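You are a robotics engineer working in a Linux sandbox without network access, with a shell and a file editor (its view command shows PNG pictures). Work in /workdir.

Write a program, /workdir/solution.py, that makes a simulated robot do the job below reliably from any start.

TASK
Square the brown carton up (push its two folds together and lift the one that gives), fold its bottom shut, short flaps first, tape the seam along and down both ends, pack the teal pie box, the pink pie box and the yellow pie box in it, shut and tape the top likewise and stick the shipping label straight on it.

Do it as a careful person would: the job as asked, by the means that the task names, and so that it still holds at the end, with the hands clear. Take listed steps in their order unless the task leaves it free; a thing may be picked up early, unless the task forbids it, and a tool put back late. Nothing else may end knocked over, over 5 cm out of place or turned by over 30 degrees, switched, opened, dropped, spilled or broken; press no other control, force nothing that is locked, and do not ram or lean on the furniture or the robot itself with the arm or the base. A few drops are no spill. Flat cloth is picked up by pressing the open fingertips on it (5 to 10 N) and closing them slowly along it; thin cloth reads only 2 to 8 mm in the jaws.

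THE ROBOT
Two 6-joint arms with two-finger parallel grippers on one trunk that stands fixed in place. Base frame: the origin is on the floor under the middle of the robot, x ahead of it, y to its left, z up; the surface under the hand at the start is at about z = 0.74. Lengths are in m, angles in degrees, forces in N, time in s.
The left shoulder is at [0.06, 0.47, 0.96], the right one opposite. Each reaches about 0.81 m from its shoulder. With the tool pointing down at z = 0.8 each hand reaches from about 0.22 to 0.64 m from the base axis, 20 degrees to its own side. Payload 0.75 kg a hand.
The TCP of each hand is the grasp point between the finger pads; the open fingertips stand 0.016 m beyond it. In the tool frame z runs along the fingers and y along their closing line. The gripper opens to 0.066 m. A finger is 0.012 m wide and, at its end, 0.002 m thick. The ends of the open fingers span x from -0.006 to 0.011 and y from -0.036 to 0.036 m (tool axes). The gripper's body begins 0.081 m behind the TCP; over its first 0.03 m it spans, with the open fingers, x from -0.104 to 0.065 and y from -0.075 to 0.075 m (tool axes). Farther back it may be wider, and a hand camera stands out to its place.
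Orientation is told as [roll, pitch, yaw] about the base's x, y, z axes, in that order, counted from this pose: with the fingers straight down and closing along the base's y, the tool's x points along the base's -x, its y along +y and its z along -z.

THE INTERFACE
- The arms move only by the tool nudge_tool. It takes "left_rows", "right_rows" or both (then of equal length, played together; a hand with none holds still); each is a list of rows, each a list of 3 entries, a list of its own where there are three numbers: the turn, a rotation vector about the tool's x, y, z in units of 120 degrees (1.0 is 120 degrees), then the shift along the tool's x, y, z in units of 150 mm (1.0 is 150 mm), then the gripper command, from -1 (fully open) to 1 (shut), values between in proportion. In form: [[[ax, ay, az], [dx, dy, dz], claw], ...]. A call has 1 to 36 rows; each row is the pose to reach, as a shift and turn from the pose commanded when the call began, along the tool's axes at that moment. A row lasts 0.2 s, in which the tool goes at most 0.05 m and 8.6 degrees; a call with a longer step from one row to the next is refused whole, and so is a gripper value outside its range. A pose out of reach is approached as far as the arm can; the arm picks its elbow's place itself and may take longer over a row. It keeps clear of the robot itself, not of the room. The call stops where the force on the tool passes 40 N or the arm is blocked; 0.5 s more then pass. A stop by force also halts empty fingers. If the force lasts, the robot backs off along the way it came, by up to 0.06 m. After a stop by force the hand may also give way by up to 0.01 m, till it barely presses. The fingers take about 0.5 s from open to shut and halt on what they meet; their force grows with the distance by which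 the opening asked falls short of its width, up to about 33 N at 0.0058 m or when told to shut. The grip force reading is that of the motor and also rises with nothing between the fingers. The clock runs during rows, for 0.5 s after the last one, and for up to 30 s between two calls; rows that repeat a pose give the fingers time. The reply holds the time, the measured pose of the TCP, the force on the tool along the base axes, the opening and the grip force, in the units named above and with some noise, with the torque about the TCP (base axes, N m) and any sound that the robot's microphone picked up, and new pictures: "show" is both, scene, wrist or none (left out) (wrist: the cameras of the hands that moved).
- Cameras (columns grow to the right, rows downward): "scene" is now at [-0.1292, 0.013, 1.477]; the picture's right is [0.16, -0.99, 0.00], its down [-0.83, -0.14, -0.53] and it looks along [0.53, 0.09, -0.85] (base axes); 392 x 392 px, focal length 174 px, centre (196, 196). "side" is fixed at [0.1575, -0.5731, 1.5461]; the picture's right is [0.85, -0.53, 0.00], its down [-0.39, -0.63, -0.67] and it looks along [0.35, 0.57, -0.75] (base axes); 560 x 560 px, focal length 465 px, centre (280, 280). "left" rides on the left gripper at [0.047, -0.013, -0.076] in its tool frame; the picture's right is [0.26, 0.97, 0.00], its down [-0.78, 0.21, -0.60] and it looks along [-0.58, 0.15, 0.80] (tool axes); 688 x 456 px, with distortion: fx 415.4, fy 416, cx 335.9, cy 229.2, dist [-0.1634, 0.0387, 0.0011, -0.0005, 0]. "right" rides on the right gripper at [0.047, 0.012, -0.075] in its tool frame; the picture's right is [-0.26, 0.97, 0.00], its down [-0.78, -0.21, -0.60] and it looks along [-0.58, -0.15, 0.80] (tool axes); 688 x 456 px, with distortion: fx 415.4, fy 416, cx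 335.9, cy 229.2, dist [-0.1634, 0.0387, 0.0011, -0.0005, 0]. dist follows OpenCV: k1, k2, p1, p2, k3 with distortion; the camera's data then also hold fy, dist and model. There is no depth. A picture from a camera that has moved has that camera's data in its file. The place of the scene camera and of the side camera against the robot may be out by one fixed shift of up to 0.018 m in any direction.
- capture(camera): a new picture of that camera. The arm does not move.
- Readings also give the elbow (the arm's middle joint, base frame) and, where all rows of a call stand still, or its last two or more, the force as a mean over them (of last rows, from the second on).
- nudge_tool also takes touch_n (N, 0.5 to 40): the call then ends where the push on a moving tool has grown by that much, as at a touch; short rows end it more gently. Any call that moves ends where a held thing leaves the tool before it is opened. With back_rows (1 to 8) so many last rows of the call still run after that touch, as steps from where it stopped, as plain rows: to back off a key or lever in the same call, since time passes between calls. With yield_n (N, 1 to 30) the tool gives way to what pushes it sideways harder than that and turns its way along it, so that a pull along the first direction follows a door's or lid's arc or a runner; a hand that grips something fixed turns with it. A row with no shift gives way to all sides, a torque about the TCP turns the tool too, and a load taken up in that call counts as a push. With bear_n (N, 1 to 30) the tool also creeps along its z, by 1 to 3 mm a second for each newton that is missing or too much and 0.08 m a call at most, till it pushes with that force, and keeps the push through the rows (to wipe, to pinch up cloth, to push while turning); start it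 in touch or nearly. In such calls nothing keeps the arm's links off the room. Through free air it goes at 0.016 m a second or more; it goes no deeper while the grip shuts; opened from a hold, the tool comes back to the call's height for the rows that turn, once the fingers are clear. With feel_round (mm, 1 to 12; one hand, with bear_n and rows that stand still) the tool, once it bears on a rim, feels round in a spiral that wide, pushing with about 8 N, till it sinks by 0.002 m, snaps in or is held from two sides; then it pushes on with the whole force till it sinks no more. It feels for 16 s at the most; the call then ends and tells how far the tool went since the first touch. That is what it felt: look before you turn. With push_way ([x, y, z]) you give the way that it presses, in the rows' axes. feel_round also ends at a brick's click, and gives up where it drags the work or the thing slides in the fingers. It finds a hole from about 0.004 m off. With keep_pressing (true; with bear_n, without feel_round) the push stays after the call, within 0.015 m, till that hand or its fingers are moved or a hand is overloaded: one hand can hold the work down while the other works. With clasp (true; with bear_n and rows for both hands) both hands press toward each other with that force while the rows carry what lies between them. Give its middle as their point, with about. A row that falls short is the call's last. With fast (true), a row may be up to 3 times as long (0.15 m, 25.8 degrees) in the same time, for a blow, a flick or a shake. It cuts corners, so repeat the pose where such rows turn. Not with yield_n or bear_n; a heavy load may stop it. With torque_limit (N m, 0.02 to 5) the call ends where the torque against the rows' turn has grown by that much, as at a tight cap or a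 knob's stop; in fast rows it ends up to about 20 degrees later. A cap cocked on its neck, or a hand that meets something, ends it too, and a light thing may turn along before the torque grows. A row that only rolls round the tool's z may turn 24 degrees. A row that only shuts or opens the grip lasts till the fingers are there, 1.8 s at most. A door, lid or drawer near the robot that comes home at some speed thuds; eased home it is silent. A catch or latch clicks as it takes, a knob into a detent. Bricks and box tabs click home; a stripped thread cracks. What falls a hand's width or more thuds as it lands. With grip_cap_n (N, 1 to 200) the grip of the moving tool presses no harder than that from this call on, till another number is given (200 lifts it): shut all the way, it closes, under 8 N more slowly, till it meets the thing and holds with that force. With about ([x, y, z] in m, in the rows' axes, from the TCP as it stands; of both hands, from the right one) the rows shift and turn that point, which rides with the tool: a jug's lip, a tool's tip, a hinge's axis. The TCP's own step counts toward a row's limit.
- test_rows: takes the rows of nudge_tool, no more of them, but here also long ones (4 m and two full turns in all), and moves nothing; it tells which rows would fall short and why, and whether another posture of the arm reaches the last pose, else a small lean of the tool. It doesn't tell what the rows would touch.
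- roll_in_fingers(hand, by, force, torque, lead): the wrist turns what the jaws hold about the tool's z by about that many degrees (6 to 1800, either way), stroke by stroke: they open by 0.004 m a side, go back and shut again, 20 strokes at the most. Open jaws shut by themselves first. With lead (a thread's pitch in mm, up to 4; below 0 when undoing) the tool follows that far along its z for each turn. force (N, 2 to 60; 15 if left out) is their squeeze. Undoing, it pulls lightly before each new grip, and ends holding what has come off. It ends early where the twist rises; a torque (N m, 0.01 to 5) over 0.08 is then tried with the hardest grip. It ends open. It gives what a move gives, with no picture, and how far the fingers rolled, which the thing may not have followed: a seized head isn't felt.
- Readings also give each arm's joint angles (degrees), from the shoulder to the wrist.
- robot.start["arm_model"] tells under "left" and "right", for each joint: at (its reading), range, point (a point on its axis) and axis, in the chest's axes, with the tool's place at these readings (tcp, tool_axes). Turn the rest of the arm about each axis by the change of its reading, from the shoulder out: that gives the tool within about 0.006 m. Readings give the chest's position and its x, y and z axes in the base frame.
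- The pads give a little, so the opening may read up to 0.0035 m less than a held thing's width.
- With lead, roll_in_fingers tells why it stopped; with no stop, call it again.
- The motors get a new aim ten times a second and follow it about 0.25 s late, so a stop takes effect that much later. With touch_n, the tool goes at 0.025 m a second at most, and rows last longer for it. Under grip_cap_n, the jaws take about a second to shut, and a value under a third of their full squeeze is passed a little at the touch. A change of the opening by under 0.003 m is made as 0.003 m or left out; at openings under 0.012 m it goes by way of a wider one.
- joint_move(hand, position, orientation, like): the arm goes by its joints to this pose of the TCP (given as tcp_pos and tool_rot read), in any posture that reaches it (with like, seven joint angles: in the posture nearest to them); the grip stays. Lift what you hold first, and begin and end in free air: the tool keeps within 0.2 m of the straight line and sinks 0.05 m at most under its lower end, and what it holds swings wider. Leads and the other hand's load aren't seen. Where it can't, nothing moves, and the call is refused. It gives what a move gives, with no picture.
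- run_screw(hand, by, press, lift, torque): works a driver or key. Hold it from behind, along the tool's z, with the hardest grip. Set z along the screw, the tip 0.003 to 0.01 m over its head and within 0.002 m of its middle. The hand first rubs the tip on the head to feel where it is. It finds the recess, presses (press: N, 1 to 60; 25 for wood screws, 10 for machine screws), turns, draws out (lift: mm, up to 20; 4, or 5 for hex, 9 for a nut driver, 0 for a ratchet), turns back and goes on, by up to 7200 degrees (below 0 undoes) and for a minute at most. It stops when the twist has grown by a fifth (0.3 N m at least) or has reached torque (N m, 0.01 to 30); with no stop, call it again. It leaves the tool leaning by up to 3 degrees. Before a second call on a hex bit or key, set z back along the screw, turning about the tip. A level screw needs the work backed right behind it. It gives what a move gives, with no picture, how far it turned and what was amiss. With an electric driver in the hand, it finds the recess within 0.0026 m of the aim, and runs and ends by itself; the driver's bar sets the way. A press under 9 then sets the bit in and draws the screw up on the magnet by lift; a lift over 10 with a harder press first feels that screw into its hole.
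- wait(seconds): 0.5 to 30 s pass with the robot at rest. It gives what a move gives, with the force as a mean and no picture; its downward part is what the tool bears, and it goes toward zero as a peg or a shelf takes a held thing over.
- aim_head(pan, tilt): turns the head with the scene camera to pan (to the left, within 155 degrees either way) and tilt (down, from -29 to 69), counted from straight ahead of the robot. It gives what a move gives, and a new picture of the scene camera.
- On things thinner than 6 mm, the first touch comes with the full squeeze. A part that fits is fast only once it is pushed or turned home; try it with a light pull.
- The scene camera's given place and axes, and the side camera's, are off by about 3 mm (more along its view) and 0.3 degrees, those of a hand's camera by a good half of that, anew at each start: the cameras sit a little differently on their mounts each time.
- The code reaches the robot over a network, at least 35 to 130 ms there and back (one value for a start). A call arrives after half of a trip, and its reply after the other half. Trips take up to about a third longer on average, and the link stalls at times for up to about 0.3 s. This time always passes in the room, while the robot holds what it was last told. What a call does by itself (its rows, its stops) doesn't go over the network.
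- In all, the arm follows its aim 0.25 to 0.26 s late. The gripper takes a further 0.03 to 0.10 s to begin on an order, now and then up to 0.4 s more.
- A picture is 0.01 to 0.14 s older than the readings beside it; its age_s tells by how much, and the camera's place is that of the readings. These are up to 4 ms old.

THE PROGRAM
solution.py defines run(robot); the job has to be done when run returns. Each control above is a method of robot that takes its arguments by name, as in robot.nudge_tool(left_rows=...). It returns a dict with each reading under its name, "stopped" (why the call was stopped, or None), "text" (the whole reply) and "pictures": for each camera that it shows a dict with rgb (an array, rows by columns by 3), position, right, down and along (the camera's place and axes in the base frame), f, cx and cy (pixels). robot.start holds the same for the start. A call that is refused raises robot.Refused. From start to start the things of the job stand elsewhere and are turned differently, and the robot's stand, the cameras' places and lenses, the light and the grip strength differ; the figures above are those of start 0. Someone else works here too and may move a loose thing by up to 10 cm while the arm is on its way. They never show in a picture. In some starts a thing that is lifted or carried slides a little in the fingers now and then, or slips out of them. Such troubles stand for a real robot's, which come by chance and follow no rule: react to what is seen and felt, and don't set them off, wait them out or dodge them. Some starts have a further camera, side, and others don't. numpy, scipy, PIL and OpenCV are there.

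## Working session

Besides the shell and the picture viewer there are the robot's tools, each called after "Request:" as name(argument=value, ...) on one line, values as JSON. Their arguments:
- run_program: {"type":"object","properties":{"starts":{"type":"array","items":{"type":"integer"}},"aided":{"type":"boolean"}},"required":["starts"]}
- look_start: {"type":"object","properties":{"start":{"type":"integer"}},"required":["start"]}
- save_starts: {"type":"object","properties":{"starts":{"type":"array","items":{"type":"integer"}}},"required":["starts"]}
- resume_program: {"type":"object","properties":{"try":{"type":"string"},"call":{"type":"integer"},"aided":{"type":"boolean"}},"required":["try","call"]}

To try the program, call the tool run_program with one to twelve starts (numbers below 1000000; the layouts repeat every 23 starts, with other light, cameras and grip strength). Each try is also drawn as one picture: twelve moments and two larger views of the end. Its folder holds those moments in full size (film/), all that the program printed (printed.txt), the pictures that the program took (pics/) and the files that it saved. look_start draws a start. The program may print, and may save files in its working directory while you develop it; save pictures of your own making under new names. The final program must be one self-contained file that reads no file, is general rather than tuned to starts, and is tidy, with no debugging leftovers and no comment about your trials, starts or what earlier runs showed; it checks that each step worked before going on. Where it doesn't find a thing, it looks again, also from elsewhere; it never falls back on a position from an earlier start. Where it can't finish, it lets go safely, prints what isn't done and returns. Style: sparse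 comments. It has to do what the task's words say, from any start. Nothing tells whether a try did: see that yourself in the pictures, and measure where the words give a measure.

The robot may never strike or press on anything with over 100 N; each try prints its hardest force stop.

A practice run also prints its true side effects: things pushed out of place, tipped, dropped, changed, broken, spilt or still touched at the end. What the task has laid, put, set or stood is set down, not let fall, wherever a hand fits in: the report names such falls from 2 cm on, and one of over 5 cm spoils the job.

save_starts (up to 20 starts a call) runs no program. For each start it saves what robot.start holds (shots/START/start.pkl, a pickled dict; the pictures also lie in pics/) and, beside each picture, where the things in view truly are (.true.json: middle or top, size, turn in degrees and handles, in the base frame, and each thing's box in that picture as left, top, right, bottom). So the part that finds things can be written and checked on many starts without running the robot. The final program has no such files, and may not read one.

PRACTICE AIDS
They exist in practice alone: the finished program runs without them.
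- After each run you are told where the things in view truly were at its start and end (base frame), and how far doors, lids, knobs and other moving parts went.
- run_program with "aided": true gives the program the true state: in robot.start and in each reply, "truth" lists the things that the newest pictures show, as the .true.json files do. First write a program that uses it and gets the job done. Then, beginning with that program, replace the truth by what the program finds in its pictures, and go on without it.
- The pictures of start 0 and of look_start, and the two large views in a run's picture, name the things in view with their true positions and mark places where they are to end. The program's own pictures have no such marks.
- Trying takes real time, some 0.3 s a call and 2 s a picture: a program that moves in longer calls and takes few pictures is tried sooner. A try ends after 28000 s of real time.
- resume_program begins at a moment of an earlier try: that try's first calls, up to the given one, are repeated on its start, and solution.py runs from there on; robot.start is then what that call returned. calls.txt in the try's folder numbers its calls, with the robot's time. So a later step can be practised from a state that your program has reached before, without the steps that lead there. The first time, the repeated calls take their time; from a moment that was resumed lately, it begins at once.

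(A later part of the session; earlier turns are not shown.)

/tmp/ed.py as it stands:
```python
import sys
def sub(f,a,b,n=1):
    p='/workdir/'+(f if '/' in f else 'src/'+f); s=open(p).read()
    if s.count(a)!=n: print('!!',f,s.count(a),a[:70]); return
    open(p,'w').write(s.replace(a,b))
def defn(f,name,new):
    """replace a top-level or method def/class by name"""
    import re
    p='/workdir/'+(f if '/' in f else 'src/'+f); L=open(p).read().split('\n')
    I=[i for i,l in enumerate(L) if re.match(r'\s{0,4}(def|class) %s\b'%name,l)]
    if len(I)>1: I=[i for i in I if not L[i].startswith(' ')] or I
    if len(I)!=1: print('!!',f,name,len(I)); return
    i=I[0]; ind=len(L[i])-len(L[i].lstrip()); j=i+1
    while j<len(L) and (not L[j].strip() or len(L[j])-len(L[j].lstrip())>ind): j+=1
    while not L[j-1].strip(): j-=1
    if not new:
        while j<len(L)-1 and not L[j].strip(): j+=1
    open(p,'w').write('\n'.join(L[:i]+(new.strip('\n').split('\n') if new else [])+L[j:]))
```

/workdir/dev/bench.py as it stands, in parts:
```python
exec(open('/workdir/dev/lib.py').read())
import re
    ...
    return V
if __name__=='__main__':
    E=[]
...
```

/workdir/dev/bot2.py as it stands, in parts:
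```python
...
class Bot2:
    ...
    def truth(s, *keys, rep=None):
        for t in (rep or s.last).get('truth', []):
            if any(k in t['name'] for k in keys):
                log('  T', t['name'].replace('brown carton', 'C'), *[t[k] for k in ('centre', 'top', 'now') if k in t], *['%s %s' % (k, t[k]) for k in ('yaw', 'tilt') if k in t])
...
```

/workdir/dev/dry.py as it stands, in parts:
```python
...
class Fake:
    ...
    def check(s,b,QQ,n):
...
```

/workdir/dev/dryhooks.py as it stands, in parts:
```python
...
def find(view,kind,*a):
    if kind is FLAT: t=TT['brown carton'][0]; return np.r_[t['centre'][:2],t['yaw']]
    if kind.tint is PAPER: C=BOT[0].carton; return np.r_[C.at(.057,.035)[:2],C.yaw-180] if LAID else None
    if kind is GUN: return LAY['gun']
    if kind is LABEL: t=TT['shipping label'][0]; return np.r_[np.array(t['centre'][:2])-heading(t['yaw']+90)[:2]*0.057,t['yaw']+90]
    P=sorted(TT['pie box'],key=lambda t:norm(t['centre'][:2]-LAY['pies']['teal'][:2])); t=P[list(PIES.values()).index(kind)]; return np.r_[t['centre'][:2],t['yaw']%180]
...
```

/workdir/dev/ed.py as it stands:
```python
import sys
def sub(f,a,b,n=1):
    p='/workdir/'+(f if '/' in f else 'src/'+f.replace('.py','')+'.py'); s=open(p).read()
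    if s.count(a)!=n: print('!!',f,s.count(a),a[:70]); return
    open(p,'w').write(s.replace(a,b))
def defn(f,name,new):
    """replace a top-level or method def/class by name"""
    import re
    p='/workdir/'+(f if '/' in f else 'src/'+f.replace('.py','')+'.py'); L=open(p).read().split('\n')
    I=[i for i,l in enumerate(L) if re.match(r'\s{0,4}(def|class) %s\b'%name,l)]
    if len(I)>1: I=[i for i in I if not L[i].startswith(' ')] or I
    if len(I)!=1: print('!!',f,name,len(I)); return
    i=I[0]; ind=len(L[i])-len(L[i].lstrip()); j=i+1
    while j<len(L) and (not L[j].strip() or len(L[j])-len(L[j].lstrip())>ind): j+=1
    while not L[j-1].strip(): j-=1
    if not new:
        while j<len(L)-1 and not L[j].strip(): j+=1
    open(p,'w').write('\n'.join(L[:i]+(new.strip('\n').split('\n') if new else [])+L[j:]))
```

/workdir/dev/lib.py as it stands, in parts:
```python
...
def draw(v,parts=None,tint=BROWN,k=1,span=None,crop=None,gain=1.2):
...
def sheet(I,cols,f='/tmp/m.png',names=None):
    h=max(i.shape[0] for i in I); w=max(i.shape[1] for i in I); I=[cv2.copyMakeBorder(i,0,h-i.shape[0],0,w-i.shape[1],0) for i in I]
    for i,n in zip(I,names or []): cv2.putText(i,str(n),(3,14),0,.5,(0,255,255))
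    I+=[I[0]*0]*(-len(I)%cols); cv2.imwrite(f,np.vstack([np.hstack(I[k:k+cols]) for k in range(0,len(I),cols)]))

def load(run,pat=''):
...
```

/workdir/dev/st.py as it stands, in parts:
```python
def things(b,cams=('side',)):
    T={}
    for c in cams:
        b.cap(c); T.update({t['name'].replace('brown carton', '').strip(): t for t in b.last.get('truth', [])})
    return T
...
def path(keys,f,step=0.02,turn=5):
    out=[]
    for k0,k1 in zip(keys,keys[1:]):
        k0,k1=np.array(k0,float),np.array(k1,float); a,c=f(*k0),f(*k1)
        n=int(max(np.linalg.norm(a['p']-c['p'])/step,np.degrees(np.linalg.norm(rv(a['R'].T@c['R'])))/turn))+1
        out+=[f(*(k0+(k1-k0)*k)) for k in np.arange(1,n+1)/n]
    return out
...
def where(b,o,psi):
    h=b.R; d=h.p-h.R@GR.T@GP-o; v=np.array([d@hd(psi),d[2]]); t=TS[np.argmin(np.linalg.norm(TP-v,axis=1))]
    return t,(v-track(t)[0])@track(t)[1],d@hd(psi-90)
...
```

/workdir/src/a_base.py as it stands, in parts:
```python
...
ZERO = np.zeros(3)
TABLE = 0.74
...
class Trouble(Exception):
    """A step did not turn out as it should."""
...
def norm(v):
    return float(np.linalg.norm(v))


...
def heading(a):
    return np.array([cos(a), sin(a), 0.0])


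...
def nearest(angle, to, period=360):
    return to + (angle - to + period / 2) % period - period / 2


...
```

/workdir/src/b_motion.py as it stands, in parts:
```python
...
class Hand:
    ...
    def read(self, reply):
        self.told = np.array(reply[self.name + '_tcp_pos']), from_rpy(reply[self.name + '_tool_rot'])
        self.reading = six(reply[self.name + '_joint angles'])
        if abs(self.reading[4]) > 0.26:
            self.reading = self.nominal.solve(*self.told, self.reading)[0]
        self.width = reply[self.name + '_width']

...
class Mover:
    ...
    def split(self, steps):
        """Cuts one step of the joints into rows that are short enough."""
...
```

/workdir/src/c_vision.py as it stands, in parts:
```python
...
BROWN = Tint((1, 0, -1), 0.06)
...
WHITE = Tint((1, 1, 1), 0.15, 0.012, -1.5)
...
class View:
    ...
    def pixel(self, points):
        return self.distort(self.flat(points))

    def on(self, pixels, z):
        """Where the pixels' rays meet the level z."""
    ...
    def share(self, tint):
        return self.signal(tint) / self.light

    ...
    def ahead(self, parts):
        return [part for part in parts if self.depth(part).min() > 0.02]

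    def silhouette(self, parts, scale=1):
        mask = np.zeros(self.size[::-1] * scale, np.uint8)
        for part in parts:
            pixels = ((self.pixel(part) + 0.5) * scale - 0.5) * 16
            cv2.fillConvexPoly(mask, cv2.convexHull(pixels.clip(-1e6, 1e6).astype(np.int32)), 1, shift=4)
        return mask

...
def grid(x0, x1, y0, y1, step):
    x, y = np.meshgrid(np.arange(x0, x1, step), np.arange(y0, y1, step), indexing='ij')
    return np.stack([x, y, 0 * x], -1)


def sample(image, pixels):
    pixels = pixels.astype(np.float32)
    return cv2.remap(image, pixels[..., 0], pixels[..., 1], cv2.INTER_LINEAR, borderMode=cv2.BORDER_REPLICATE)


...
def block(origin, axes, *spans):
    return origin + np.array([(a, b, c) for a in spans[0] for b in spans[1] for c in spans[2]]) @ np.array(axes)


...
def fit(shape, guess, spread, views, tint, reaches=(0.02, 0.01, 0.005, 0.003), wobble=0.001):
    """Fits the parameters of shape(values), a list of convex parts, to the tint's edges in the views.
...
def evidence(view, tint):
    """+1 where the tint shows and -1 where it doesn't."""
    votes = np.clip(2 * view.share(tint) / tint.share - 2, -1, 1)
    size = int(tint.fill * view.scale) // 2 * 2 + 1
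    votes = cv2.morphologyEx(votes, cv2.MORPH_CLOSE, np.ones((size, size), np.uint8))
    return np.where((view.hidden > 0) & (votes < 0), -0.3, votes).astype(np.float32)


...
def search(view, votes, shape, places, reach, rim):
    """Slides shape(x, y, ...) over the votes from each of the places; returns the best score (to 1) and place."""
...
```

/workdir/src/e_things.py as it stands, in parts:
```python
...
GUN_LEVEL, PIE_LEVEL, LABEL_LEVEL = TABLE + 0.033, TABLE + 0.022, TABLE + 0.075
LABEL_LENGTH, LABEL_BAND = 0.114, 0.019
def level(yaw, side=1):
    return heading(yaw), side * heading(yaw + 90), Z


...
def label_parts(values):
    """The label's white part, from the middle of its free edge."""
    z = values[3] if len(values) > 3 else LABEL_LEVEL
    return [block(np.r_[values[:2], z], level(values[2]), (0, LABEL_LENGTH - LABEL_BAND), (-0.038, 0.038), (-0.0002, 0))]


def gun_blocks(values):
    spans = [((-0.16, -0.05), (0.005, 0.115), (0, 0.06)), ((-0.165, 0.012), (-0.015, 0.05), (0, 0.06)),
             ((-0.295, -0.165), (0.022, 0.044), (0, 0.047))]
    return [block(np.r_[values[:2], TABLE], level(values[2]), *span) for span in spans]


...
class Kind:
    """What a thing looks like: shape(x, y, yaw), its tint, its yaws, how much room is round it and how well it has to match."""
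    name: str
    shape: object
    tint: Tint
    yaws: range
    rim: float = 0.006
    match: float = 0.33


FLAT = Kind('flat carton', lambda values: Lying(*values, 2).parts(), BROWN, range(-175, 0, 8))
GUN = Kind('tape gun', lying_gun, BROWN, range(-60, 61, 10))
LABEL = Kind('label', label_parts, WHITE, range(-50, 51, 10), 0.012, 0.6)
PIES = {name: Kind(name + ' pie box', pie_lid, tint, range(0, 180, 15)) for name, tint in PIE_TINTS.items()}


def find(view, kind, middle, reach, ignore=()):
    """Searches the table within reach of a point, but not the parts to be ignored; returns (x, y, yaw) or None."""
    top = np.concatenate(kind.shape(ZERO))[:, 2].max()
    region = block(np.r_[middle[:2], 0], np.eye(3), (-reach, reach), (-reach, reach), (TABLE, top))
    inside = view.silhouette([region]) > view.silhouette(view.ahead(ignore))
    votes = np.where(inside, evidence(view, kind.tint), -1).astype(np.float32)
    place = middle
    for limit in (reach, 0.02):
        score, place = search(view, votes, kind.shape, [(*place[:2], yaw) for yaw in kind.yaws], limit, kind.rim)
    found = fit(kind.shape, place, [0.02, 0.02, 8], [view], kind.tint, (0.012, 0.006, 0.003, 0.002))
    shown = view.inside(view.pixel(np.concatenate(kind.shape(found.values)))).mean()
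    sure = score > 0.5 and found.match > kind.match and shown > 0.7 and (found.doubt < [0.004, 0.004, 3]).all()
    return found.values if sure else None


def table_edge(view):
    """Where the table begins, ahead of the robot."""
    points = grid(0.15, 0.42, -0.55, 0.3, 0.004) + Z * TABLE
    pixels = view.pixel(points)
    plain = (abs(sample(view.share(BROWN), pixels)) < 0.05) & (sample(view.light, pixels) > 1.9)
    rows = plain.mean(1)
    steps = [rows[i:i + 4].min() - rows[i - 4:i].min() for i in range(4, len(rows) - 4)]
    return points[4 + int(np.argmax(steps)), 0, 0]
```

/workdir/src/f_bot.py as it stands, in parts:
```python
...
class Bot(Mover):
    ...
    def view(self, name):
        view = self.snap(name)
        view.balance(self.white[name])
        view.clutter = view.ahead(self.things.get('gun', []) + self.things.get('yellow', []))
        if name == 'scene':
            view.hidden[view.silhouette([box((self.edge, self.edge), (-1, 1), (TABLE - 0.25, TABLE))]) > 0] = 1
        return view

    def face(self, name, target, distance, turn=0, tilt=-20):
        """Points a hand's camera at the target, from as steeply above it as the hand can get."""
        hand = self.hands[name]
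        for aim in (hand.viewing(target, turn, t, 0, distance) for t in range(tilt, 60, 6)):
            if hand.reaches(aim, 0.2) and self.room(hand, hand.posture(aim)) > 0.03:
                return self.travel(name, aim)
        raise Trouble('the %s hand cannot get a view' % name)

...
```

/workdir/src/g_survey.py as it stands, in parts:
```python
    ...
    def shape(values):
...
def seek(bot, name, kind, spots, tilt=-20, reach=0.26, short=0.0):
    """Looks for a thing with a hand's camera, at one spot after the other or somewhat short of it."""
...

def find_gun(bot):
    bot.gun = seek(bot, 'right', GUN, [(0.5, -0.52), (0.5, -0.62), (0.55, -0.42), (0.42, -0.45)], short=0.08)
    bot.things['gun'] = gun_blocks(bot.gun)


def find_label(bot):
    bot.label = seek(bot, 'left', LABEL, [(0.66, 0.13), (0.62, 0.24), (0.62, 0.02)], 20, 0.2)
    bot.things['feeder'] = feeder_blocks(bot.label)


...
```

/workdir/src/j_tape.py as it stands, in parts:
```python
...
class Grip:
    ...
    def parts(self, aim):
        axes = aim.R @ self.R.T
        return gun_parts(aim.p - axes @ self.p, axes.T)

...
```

```bash
cd /workdir && cat > dev/labels.py <<'E'
exec(open('/workdir/dev/lib.py').read())
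exec(os.environ.get('PRE',''))
def label_views():
    for r in sorted(glob.glob('/workdir/runs/0[789]*_start*'))+sorted(glob.glob('/workdir/runs/1*_start*')):
        r=os.path.basename(r)
        for pat in ('find_things_left','stick_label_left'):
            try: V=load(r,pat)
            except Exception as e: continue
            for v in V:
                if not v.truth or 'shipping label' not in v.truth or 'left' not in v.white: continue
                t=v.truth['shipping label'][0]
                if abs(t['centre'][2]-.815)>.003: continue
                c=v.on(v.middle,TABLE+.03)
                if c[0]<.58: continue
                yaw=nearest(t['yaw']+90,0,180); true=np.r_[t['centre'][:2]-heading(yaw)[:2]*.057,yaw]
                spot=min([(0.66, 0.13), (0.62, 0.24), (0.62, 0.02)],key=lambda s:norm(np.subtract(s,c[:2])))
                yield r,v,true,spot
if __name__=='__main__':
    I=[];N=[];seen=set()
    for r,v,true,spot in label_views():
        s=r.split('start')[1]
        if s in seen: continue
        seen.add(s); I.append(draw(v,None,gain=1,crop=(np.r_[true[:2]+heading(true[2])[:2]*.06,.815],(240,200)))); N.append(s)
        print(s,true)
    sheet(I,8,names=N)
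E
python3 dev/labels.py | awk '{printf "%s  ", $0} NR%3==0{print ""}'
```

```text
2 [0.613 0.11  0.   ]  22 [0.563 0.16  0.   ]  9 [  0.6201   0.1896 -29.    ]  
1 [  0.6152   0.164  -33.    ]  13 [0.603 0.126 1.   ]  5 [ 0.598   0.1251 11.    ]  
3 [ 0.5952  0.1086 19.4094]  6 [  0.6103   0.2015 -11.3955]  7 [ 0.5931  0.1766 20.3613]  
8 [ 0.5415  0.1567 -8.4668]  10 [  0.5564   0.13   -12.2725]  12 [ 0.5988  0.0993 16.7433]  
15 [ 0.5031  0.1757 -0.3981]  17 [ 0.5637  0.0685 -0.5358]  19 [ 0.6109  0.1079 12.6915]  
20 [ 0.565   0.1622 -0.0075]  4 [ 0.5705  0.0491 18.9608]  0 [  0.573    0.2386 -28.3108]  
11 [ 0.5589  0.1185 -2.696 ]  14 [ 0.5733  0.0939 22.0409]  16 [  0.5518   0.1333 -18.2438]  
18 [0.6108 0.1092 4.3234]  21 [0.5669 0.1651 0.4879]  26 [ 0.5951  0.1089 19.4488]  
27 [ 0.5709  0.0492 18.9037]  29 [  0.6113   0.2008 -11.4554]  30 [ 0.5937  0.1757 20.2392]  
32 [  0.618    0.1875 -29.2477]  33 [  0.5565   0.1301 -12.2886]  39 [  0.552    0.1338 -18.1869]  
45 [0.5601 0.1627 0.3636]  
```

View /tmp/m.png

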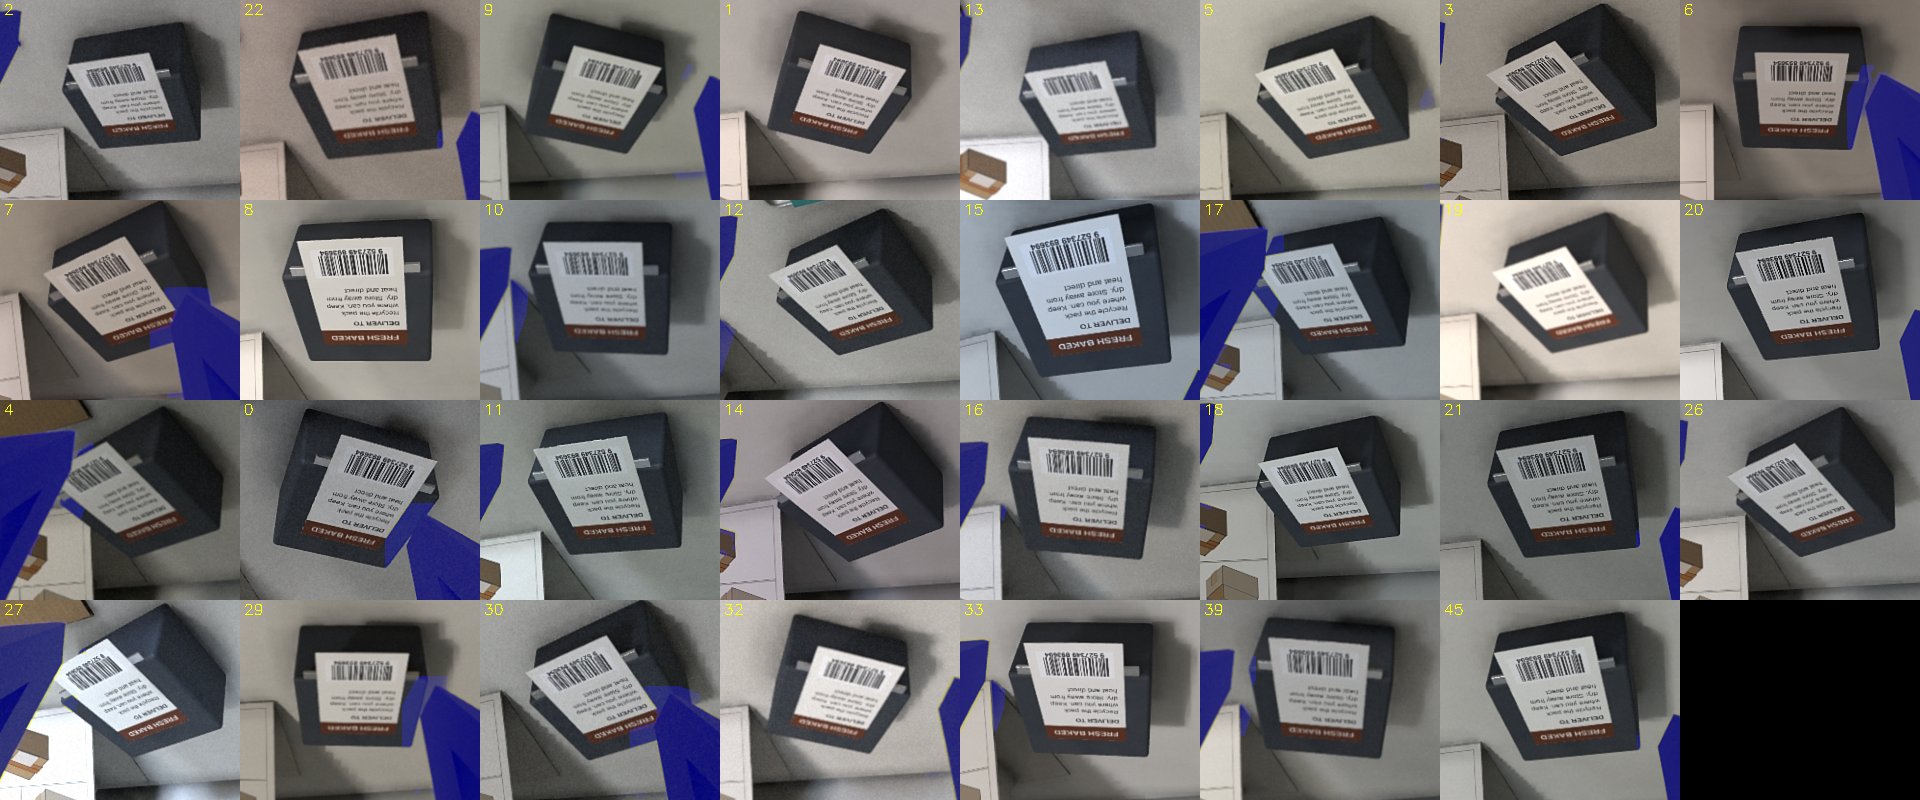

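```bash
cd /workdir && python3 - <<'E'
exec(open('/workdir/dev/ed.py').read())
sub('e_things','''    """What a thing looks like: shape(x, y, yaw), its tint, its yaws, how much room is round it and how well it has to match."""''','''    """What a thing looks like: shape(x, y, yaw), its tint and yaws, the room round it, and how it is told from others."""''')
sub('e_things','''    match: float = 0.33
''','''    match: float = 0.33
    check: object = None


def on_feeder(view, values):
    """Whether a white patch has the label's red band at its end and the dark feeder at its sides."""
    def median(image, *span):
        points = np.r_[values[:2], LABEL_LEVEL] + grid(*span, 0.002) @ np.array(level(values[2]))
        return np.median(sample(image, view.pixel(points)))

    sides = max(median(view.light, 0.04, 0.11, y, y + 0.008) for y in (-0.052, 0.044))
    band = median(view.share(BROWN), LABEL_LENGTH - LABEL_BAND + 0.002, LABEL_LENGTH, -0.036, 0.036)
    return band > 1.5 * BROWN.share and sides < 0.65 * median(view.light, 0.04, 0.09, -0.036, 0.036)
''')
sub('e_things',"range(-50, 51, 10), 0.012, 0.6)","range(-50, 51, 10), 0.012, 0.6, on_feeder)")
defn('e_things','find','''def find(view, kind, middle, reach, ignore=()):
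    """Searches the table within reach of a point, but not the parts to be ignored; returns (x, y, yaw) or None."""
    top = np.concatenate(kind.shape(ZERO))[:, 2].max()
    region = block(np.r_[middle[:2], 0], np.eye(3), (-reach, reach), (-reach, reach), (TABLE, top))
    inside = view.silhouette([region]) > view.silhouette(view.ahead(ignore))
    votes = np.where(inside, evidence(view, kind.tint), -1).astype(np.float32)
    for _ in range(6 if kind.check else 1):
        place = middle
        for limit in (reach, 0.02):
            score, place = search(view, votes, kind.shape, [(*place[:2], yaw) for yaw in kind.yaws], limit, kind.rim)
        found = fit(kind.shape, place, [0.02, 0.02, 8], [view], kind.tint, (0.012, 0.006, 0.003, 0.002))
        shown = view.inside(view.pixel(np.concatenate(kind.shape(found.values)))).mean()
        sure = score > 0.5 and found.match > kind.match and shown > 0.7 and (found.doubt < [0.004, 0.004, 3]).all()
        if sure and (not kind.check or kind.check(view, found.values)):
            return found.values
        votes[view.silhouette(kind.shape(place)) > 0] = 0
    return None
''')
E
cat > /tmp/a.py <<'E'
__name__='x'
exec(open('/workdir/dev/labels.py').read())
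R=[]
for r,v,true,spot in label_views():
    t0=time.time(); p=find(v,LABEL,spot,.2); t0=time.time()-t0
    def median(image, *span):
        points = np.r_[values[:2], LABEL_LEVEL] + grid(*span, 0.002) @ np.array(level(values[2]))
        return np.median(sample(image, v.pixel(points)))
    values=true if p is None else p
    sides = max(median(v.light, 0.04, 0.11, y, y + 0.008) for y in (-0.052, 0.044))/median(v.light, 0.04, 0.09, -0.036, 0.036)
    band = median(v.share(BROWN), LABEL_LENGTH - LABEL_BAND + 0.002, LABEL_LENGTH, -0.036, 0.036)
    e=None if p is None else (p-true)*[1e3,1e3,1]
    R.append((sides,band,t0,*(e if e is not None else [0,0,0])))
    if e is None or abs(e).max()>4: print(r,v.file,spot,e,sides,band)
R=np.array(R); print(len(R)); print(np.percentile(R,[0,5,50,95,100],axis=0))
E
OMP_NUM_THREADS=1 python3 /tmp/a.py
```

```text
071_start2 0057_find_things_left.pkl (0.66, 0.13) [-0.9616  6.193   0.3896] 0.29468507 0.12134521
071_start22 0057_find_things_left.pkl (0.66, 0.13) [-4.9808  3.6873  0.3203] 0.30088338 0.10886316
071_start9 0057_find_things_left.pkl (0.66, 0.13) [-4.3643 -1.6955 -0.3518] 0.3030483 0.11285481
072_start22 0057_find_things_left.pkl (0.66, 0.13) [-4.8626  3.6942  0.3941] 0.30222204 0.108482786
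072_start9 0057_find_things_left.pkl (0.66, 0.13) [-4.1421 -1.6914 -0.4104] 0.30777004 0.11301728
073_start13 0057_find_things_left.pkl (0.66, 0.13) None 0.31062987 -0.013537465
073_start22 0057_find_things_left.pkl (0.66, 0.13) [-4.9119  3.7386  0.3162] 0.30293408 0.10903707
075_start10 0057_find_things_left.pkl (0.66, 0.13) [-4.7084  2.0048 -0.4706] 0.29971153 0.1306151
075_start17 0615_stick_label_left.pkl (0.62, 0.02) None 0.33265585 0.038616918
075_start8 0605_stick_label_left.pkl (0.62, 0.02) None 1.0382957 0.047021367
076_start10 0057_find_things_left.pkl (0.66, 0.13) [-5.0344  2.1268 -0.4567] 0.30371776 0.11774775
076_start19 0057_find_things_left.pkl (0.66, 0.13) None 0.31810963 0.10466942
076_start19 0059_find_things_left.pkl (0.66, 0.13) None 0.32398003 0.099969365
076_start4 0057_find_things_left.pkl (0.66, 0.13) None 0.2921855 0.15415564
077_start10 0057_find_things_left.pkl (0.66, 0.13) [-4.7158  1.7219 -0.4789] 0.3035093 0.10700274
077_start15 0621_stick_label_left.pkl (0.66, 0.13) [-6.5967  2.6422  0.4055] 0.29641902 0.16530323
077_start19 0057_find_things_left.pkl (0.66, 0.13) None 0.3176058 0.124178834
077_start4 0057_find_things_left.pkl (0.66, 0.13) None 0.29687136 0.15775901
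078_start10 0057_find_things_left.pkl (0.66, 0.13) [-4.647   2.2316 -0.4922] 0.2997687 0.11821549
078_start19 0057_find_things_left.pkl (0.66, 0.13) None 0.31785542 0.11249088
078_start4 0057_find_things_left.pkl (0.66, 0.13) None 0.29150665 0.1468258
079_start10 0057_find_things_left.pkl (0.66, 0.13) [-4.6694  1.9967 -0.4914] 0.30301106 0.10865516
080_start10 0057_find_things_left.pkl (0.66, 0.13) [-4.8182  1.7125 -0.4894] 0.3001348 0.1193214
080_start4 0057_find_things_left.pkl (0.66, 0.13) None 0.2920612 0.15900356
081_start10 0057_find_things_left.pkl (0.66, 0.13) [-4.7168  1.8778 -0.4671] 0.30352107 0.10918497
083_start4 0057_find_things_left.pkl (0.66, 0.13) None 0.29294065 0.1519424
085_start11 0057_find_things_left.pkl (0.66, 0.13) [-5.4435  1.5989 -0.1025] 0.2951541 0.17218728
085_start11 0648_stick_label_left.pkl (0.66, 0.13) [-5.5937  1.6907 -0.1537] 0.293517 0.17770079
085_start13 0625_stick_label_left.pkl (0.66, 0.13) [-4.4865  2.4184  0.4214] 0.30562112 0.092270985
085_start16 0057_find_things_left.pkl (0.66, 0.13) [-4.9368  1.2374  0.2735] 0.2959481 0.11331439
085_start18 0655_stick_label_left.pkl (0.66, 0.13) [-4.1408  1.748  -0.6163] 0.29460692 0.18719849
086_start10 0057_find_things_left.pkl (0.66, 0.13) [-5.083   2.2998 -0.5117] 0.2996483 0.122315064
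086_start16 0057_find_things_left.pkl (0.66, 0.13) [-4.799   1.4347  0.3587] 0.29727224 0.13126108
086_start4 0057_find_things_left.pkl (0.66, 0.13) None 0.29193002 0.15621477
087_start10 0057_find_things_left.pkl (0.66, 0.13) [-4.9193  1.8797 -0.5051] 0.29970372 0.11014144
087_start4 0057_find_things_left.pkl (0.66, 0.13) None 0.29330763 0.15888445
088_start27 0057_find_things_left.pkl (0.66, 0.13) None 0.32514864 0.13225114
088_start27 0059_find_things_left.pkl (0.66, 0.13) None 0.35403287 0.097742826
088_start33 0678_stick_label_left.pkl (0.66, 0.13) [-4.1802  2.0359 -0.4947] 0.30305362 0.16946885
088_start39 0057_find_things_left.pkl (0.66, 0.13) [-5.0316  1.4357  0.2476] 0.296358 0.11313767
088_start39 0624_stick_label_left.pkl (0.66, 0.13) [-4.9543  0.9583  0.1959] 0.29800007 0.11030781
121
[[ 0.2871 -0.0135  0.1504 -6.5967 -1.9093 -0.8269]
 [ 0.2906  0.1     0.1587 -4.9808 -0.7649 -0.5815]
 [ 0.2996  0.1444  0.2054 -2.3557  0.5358 -0.1081]
 [ 0.3179  0.2026  1.1792  0.      3.0494  0.4804]
 [ 1.0383  0.2097  2.8746  3.4113  6.193   0.6116]]
```

```bash
cd /workdir && sed -i 's/return band > 1.5 \* BROWN.share and sides < 0.65/return band > 0.04 and sides < 0.55/' src/e_things.py && cat > /tmp/a.py <<'E'
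__name__='x'
exec(open('/workdir/dev/labels.py').read())
I=[];N=[]
want={('073_start13','0057'),('075_start17','0615'),('076_start19','0057'),('076_start19','0059'),('087_start4','0057'),('088_start27','0057'),('088_start27','0059'),('075_start8','0605')}
for r,v,true,spot in label_views():
    if (r,v.file[:4]) not in want: continue
    f=fit(label_parts,true,[.02,.02,8],[v],WHITE,(0.012, 0.006, 0.003, 0.002))
    s=search(v,evidence(v,WHITE),label_parts,[true],.02,.012)
    print(r,v.file,find(v,LABEL,spot,.2),f,s)
    c=(np.r_[true[:2]+heading(true[2])[:2]*.06,.815],(300,260))
    I.append(draw(v,label_parts(f.values),WHITE,gain=1,crop=c)); N.append(r)
    v.rgb=np.repeat((evidence(v,WHITE)*100+128)[...,None],3,2); v.hidden*=0; I.append(draw(v,None,gain=1,crop=c)); N.append('')
sheet(I,6,names=N)
E
OMP_NUM_THREADS=1 python3 /tmp/a.py
```

```text
073_start13 0057_find_things_left.pkl [0.6128 0.1258 1.0038] Fit(values=array([0.6128, 0.1258, 1.021 ]), doubt=array([0.0009, 0.0009, 0.3099]), match=np.float64(0.9166666666666666), count=44) (np.float32(0.78537685), array([0.6195, 0.1251, 1.    ]))
075_start17 0615_stick_label_left.pkl None Fit(values=array([ 0.5554,  0.0695, -1.1213]), doubt=array([0.001 , 0.0006, 0.3649]), match=np.float64(0.85), count=34) (np.float32(0.3544044), array([ 0.5623,  0.0773, -0.5358]))
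075_start8 0605_stick_label_left.pkl None Fit(values=array([ 0.5332,  0.1617, -9.6387]), doubt=array([0.0009, 0.0014, 0.9199]), match=np.float64(0.9032258064516129), count=28) (np.float32(0.37149778), array([ 0.5395,  0.1583, -8.4945]))
076_start19 0057_find_things_left.pkl None Fit(values=array([ 0.6083,  0.109 , 12.6006]), doubt=array([0.0009, 0.0009, 0.3416]), match=np.float64(0.875), count=42) (np.float32(0.7025833), array([ 0.6187,  0.1094, 12.6963]))
076_start19 0059_find_things_left.pkl [ 0.6073  0.1102 12.585 ] Fit(values=array([ 0.6072,  0.1102, 12.5912]), doubt=array([0.0012, 0.001 , 0.4127]), match=np.float64(0.8888888888888888), count=32) (np.float32(0.6272294), array([ 0.6129,  0.1106, 12.6963]))
087_start4 0057_find_things_left.pkl None Fit(values=array([ 0.5686,  0.0502, 17.9277]), doubt=array([0.0009, 0.0009, 0.3175]), match=np.float64(0.9090909090909091), count=30) (np.float32(0.73224795), array([ 0.5828,  0.0526, 18.9113]))
088_start27 0057_find_things_left.pkl None Fit(values=array([ 0.5692,  0.0514, 17.9868]), doubt=array([0.0009, 0.0009, 0.3145]), match=np.float64(0.8421052631578947), count=32) (np.float32(0.6909272), array([ 0.5816,  0.0554, 18.9037]))
088_start27 0059_find_things_left.pkl None Fit(values=array([ 0.5675,  0.0515, 18.2214]), doubt=array([0.0019, 0.0018, 0.8195]), match=np.float64(1.0), count=13) (np.float32(0.40159053), array([ 0.5811,  0.0558, 18.9037]))
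```

View /tmp/m.png

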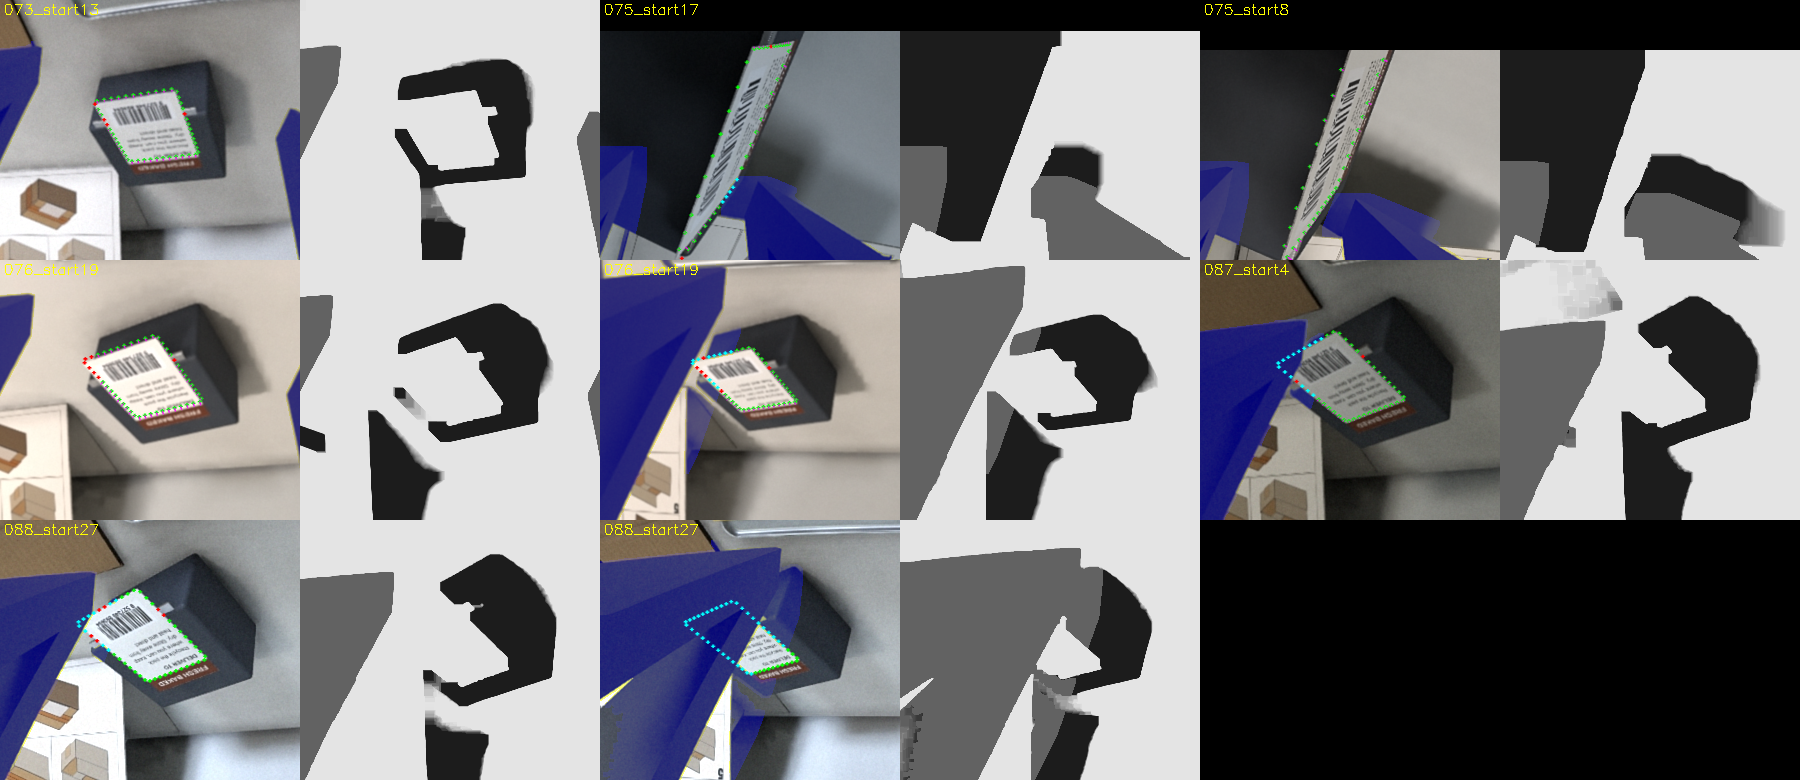

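```bash
cd /workdir && python3 - <<'E'
exec(open('/workdir/dev/ed.py').read())
s=open('/workdir/src/e_things.py').read()
i=s.index('    check: object = None'); j=s.index("FLAT = Kind")
s=s[:i]+'\n\n'+s[j:]
s=s.replace("0.012, 0.6, on_feeder)","0.012, 0.6)")
s=s.replace("its tint and yaws, the room round it, and how it is told from others.","its tint and yaws, the room round it and how well it has to match.")
open('/workdir/src/e_things.py','w').write(s)
defn('e_things','find','''def confirm(view, kind, place):
    """The thing's exact (x, y, yaw) near a place, or None if its edges don't show there."""
    found = fit(kind.shape, place, [0.02, 0.02, 8], [view], kind.tint, (0.012, 0.006, 0.003, 0.002))
    shown = view.inside(view.pixel(np.concatenate(kind.shape(found.values)))).mean()
    return found.values if found.match > kind.match and shown > 0.7 and (found.doubt < [0.004, 0.004, 3]).all() else None


def find(view, kind, middle, reach, ignore=()):
    """Searches the table within reach of a point, but not the parts to be ignored; returns (x, y, yaw) or None."""
    top = np.concatenate(kind.shape(ZERO))[:, 2].max()
    region = block(np.r_[middle[:2], 0], np.eye(3), (-reach, reach), (-reach, reach), (TABLE, top))
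    inside = view.silhouette([region]) > view.silhouette(view.ahead(ignore))
    votes = np.where(inside, evidence(view, kind.tint), -1).astype(np.float32)
    place = middle
    for limit in (reach, 0.02):
        score, place = search(view, votes, kind.shape, [(*place[:2], yaw) for yaw in kind.yaws], limit, kind.rim)
    return confirm(view, kind, place) if score > 0.5 else None


def label_on_feeder(view, middle):
    """Searches for a white field with a red band at its end and the dark feeder at its sides."""
    spots = np.r_[middle, LABEL_LEVEL] + grid(-0.22, 0.1, -0.2, 0.2, 0.005)

    def cover(mask, yaw, lengths, widths):
        steps = np.array([(a, b, 0) for a in lengths for b in widths]) @ np.array(level(yaw))
        return np.mean([sample(mask, view.pixel(spots + step)) for step in steps], axis=0)

    white, red, dark = np.float32([evidence(view, WHITE) > 0, view.share(BROWN) > 0.04, view.light < 1.5])
    across = np.linspace(-0.033, 0.033, 6)
    scores = np.array([cover(white, yaw, np.linspace(0.005, 0.09, 5), across) * cover(red, yaw, (0.1, 0.109), across)
                       * cover(dark, yaw, np.linspace(0.035, 0.11, 5), (-0.047, 0.047)) for yaw in LABEL.yaws])
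    k, i, j = np.unravel_index(scores.argmax(), scores.shape)
    return confirm(view, LABEL, (*spots[i, j, :2], LABEL.yaws[k])) if scores.max() > 0.5 else None
''')
defn('g_survey','seek','''def seek(bot, name, what, finder, spots, tilt):
    """Looks for a thing with a hand's camera, at one spot after the other."""
    for spot in spots:
        bot.face(name, np.r_[spot, TABLE + 0.03], 0.42, tilt=tilt)
        place = finder(bot.view(name), spot)
        if place is not None:
            return place
    raise Trouble('the %s was not found' % what)
''')
defn('g_survey','find_gun','''def find_gun(bot):
    def finder(view, spot):
        return find(view, GUN, np.add(spot, (0.08, 0)), 0.26, bot.carton.parts())

    bot.gun = seek(bot, 'right', 'tape gun', finder, [(0.42, -0.52), (0.42, -0.62), (0.47, -0.42), (0.34, -0.45)], -20)
    bot.things['gun'] = gun_blocks(bot.gun)
''')
sub('g_survey',"seek(bot, 'left', LABEL, [(0.66, 0.13), (0.62, 0.24), (0.62, 0.02)], 20, 0.2)","seek(bot, 'left', 'label', label_on_feeder, [(0.66, 0.13), (0.62, 0.24), (0.62, 0.02), (0.56, 0.13)], 20)")
E
grep -n "seek(\|kind.name\|Kind(" src/*.py
cat > /tmp/a.py <<'E'
__name__='x'
exec(open('/workdir/dev/labels.py').read())
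R=[]
src=open('/workdir/src/e_things.py').read(); src=src[src.index('def label_on_feeder'):src.index('def table_edge')].replace("    k, i, j =","    S[:]=[scores.max(), scores[:,np.linalg.norm(spots[...,:2]-true[:2],axis=-1)>.03].max()]\n    k, i, j ="); S=[]; exec(src)
for r,v,true,spot in label_views():
    if v.p[2]<.95: continue
    t0=time.time(); p=label_on_feeder(v,spot); t0=time.time()-t0
    e=None if p is None else (p-true)*[1e3,1e3,1]
    R.append((*S,t0,*(e if e is not None else [0,0,0])))
    if e is None or abs(e).max()>6: print(r,v.file,spot,e,S)
R=np.array(R); print(len(R)); print(np.percentile(R,[0,2,5,50,95,100],axis=0))
E
OMP_NUM_THREADS=1 python3 /tmp/a.py
```

```text
src/e_things.py:60:FLAT = Kind('flat carton', lambda values: Lying(*values, 2).parts(), BROWN, range(-175, 0, 8))
src/e_things.py:61:GUN = Kind('tape gun', lying_gun, BROWN, range(-60, 61, 10))
src/e_things.py:62:LABEL = Kind('label', label_parts, WHITE, range(-50, 51, 10), 0.012, 0.6)
src/e_things.py:63:PIES = {name: Kind(name + ' pie box', pie_lid, tint, range(0, 180, 15)) for name, tint in PIE_TINTS.items()}
src/g_survey.py:82:def seek(bot, name, what, finder, spots, tilt):
src/g_survey.py:96:    bot.gun = seek(bot, 'right', 'tape gun', finder, [(0.42, -0.52), (0.42, -0.62), (0.47, -0.42), (0.34, -0.45)], -20)
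src/g_survey.py:101:    bot.label = seek(bot, 'left', 'label', label_on_feeder, [(0.66, 0.13), (0.62, 0.24), (0.62, 0.02), (0.56, 0.13)], 20)
src/l_label.py:82:    kind = Kind('label', lambda values: label_parts((*values, carton.top[2] + BOARD / 2)), PAPER, range(ahead - 30, ahead + 31, 10))
071_start2 0057_find_things_left.pkl (0.66, 0.13) [-0.9693  6.1981  0.3843] [np.float32(1.0), np.float32(0.4313021)]
073_start13 0057_find_things_left.pkl (0.66, 0.13) [ 9.7864 -0.2457  0.0237] [np.float32(1.0), np.float32(0.5022629)]
076_start19 0059_find_things_left.pkl (0.66, 0.13) None [np.float32(0.9895833), np.float32(0.39010417)]
077_start15 0621_stick_label_left.pkl (0.66, 0.13) [-6.5958  2.6428  0.4056] [np.float32(0.96666664), np.float32(0.57759863)]
088_start27 0059_find_things_left.pkl (0.66, 0.13) None [np.float32(0.46458334), np.float32(0.33083767)]
119
[[ 0.4646  0.3147  0.189  -6.5958 -1.9167 -0.9786]
 [ 0.9029  0.3343  0.1938 -5.3171 -1.6344 -0.9418]
 [ 0.9167  0.36    0.1962 -4.9833 -0.7887 -0.9037]
 [ 1.      0.4245  0.273  -2.5137  0.9234 -0.1753]
 [ 1.      0.6     0.3279  0.0259  3.0545  0.4803]
 [ 1.      0.675   0.3398  9.7864  6.1981  0.6087]]
```

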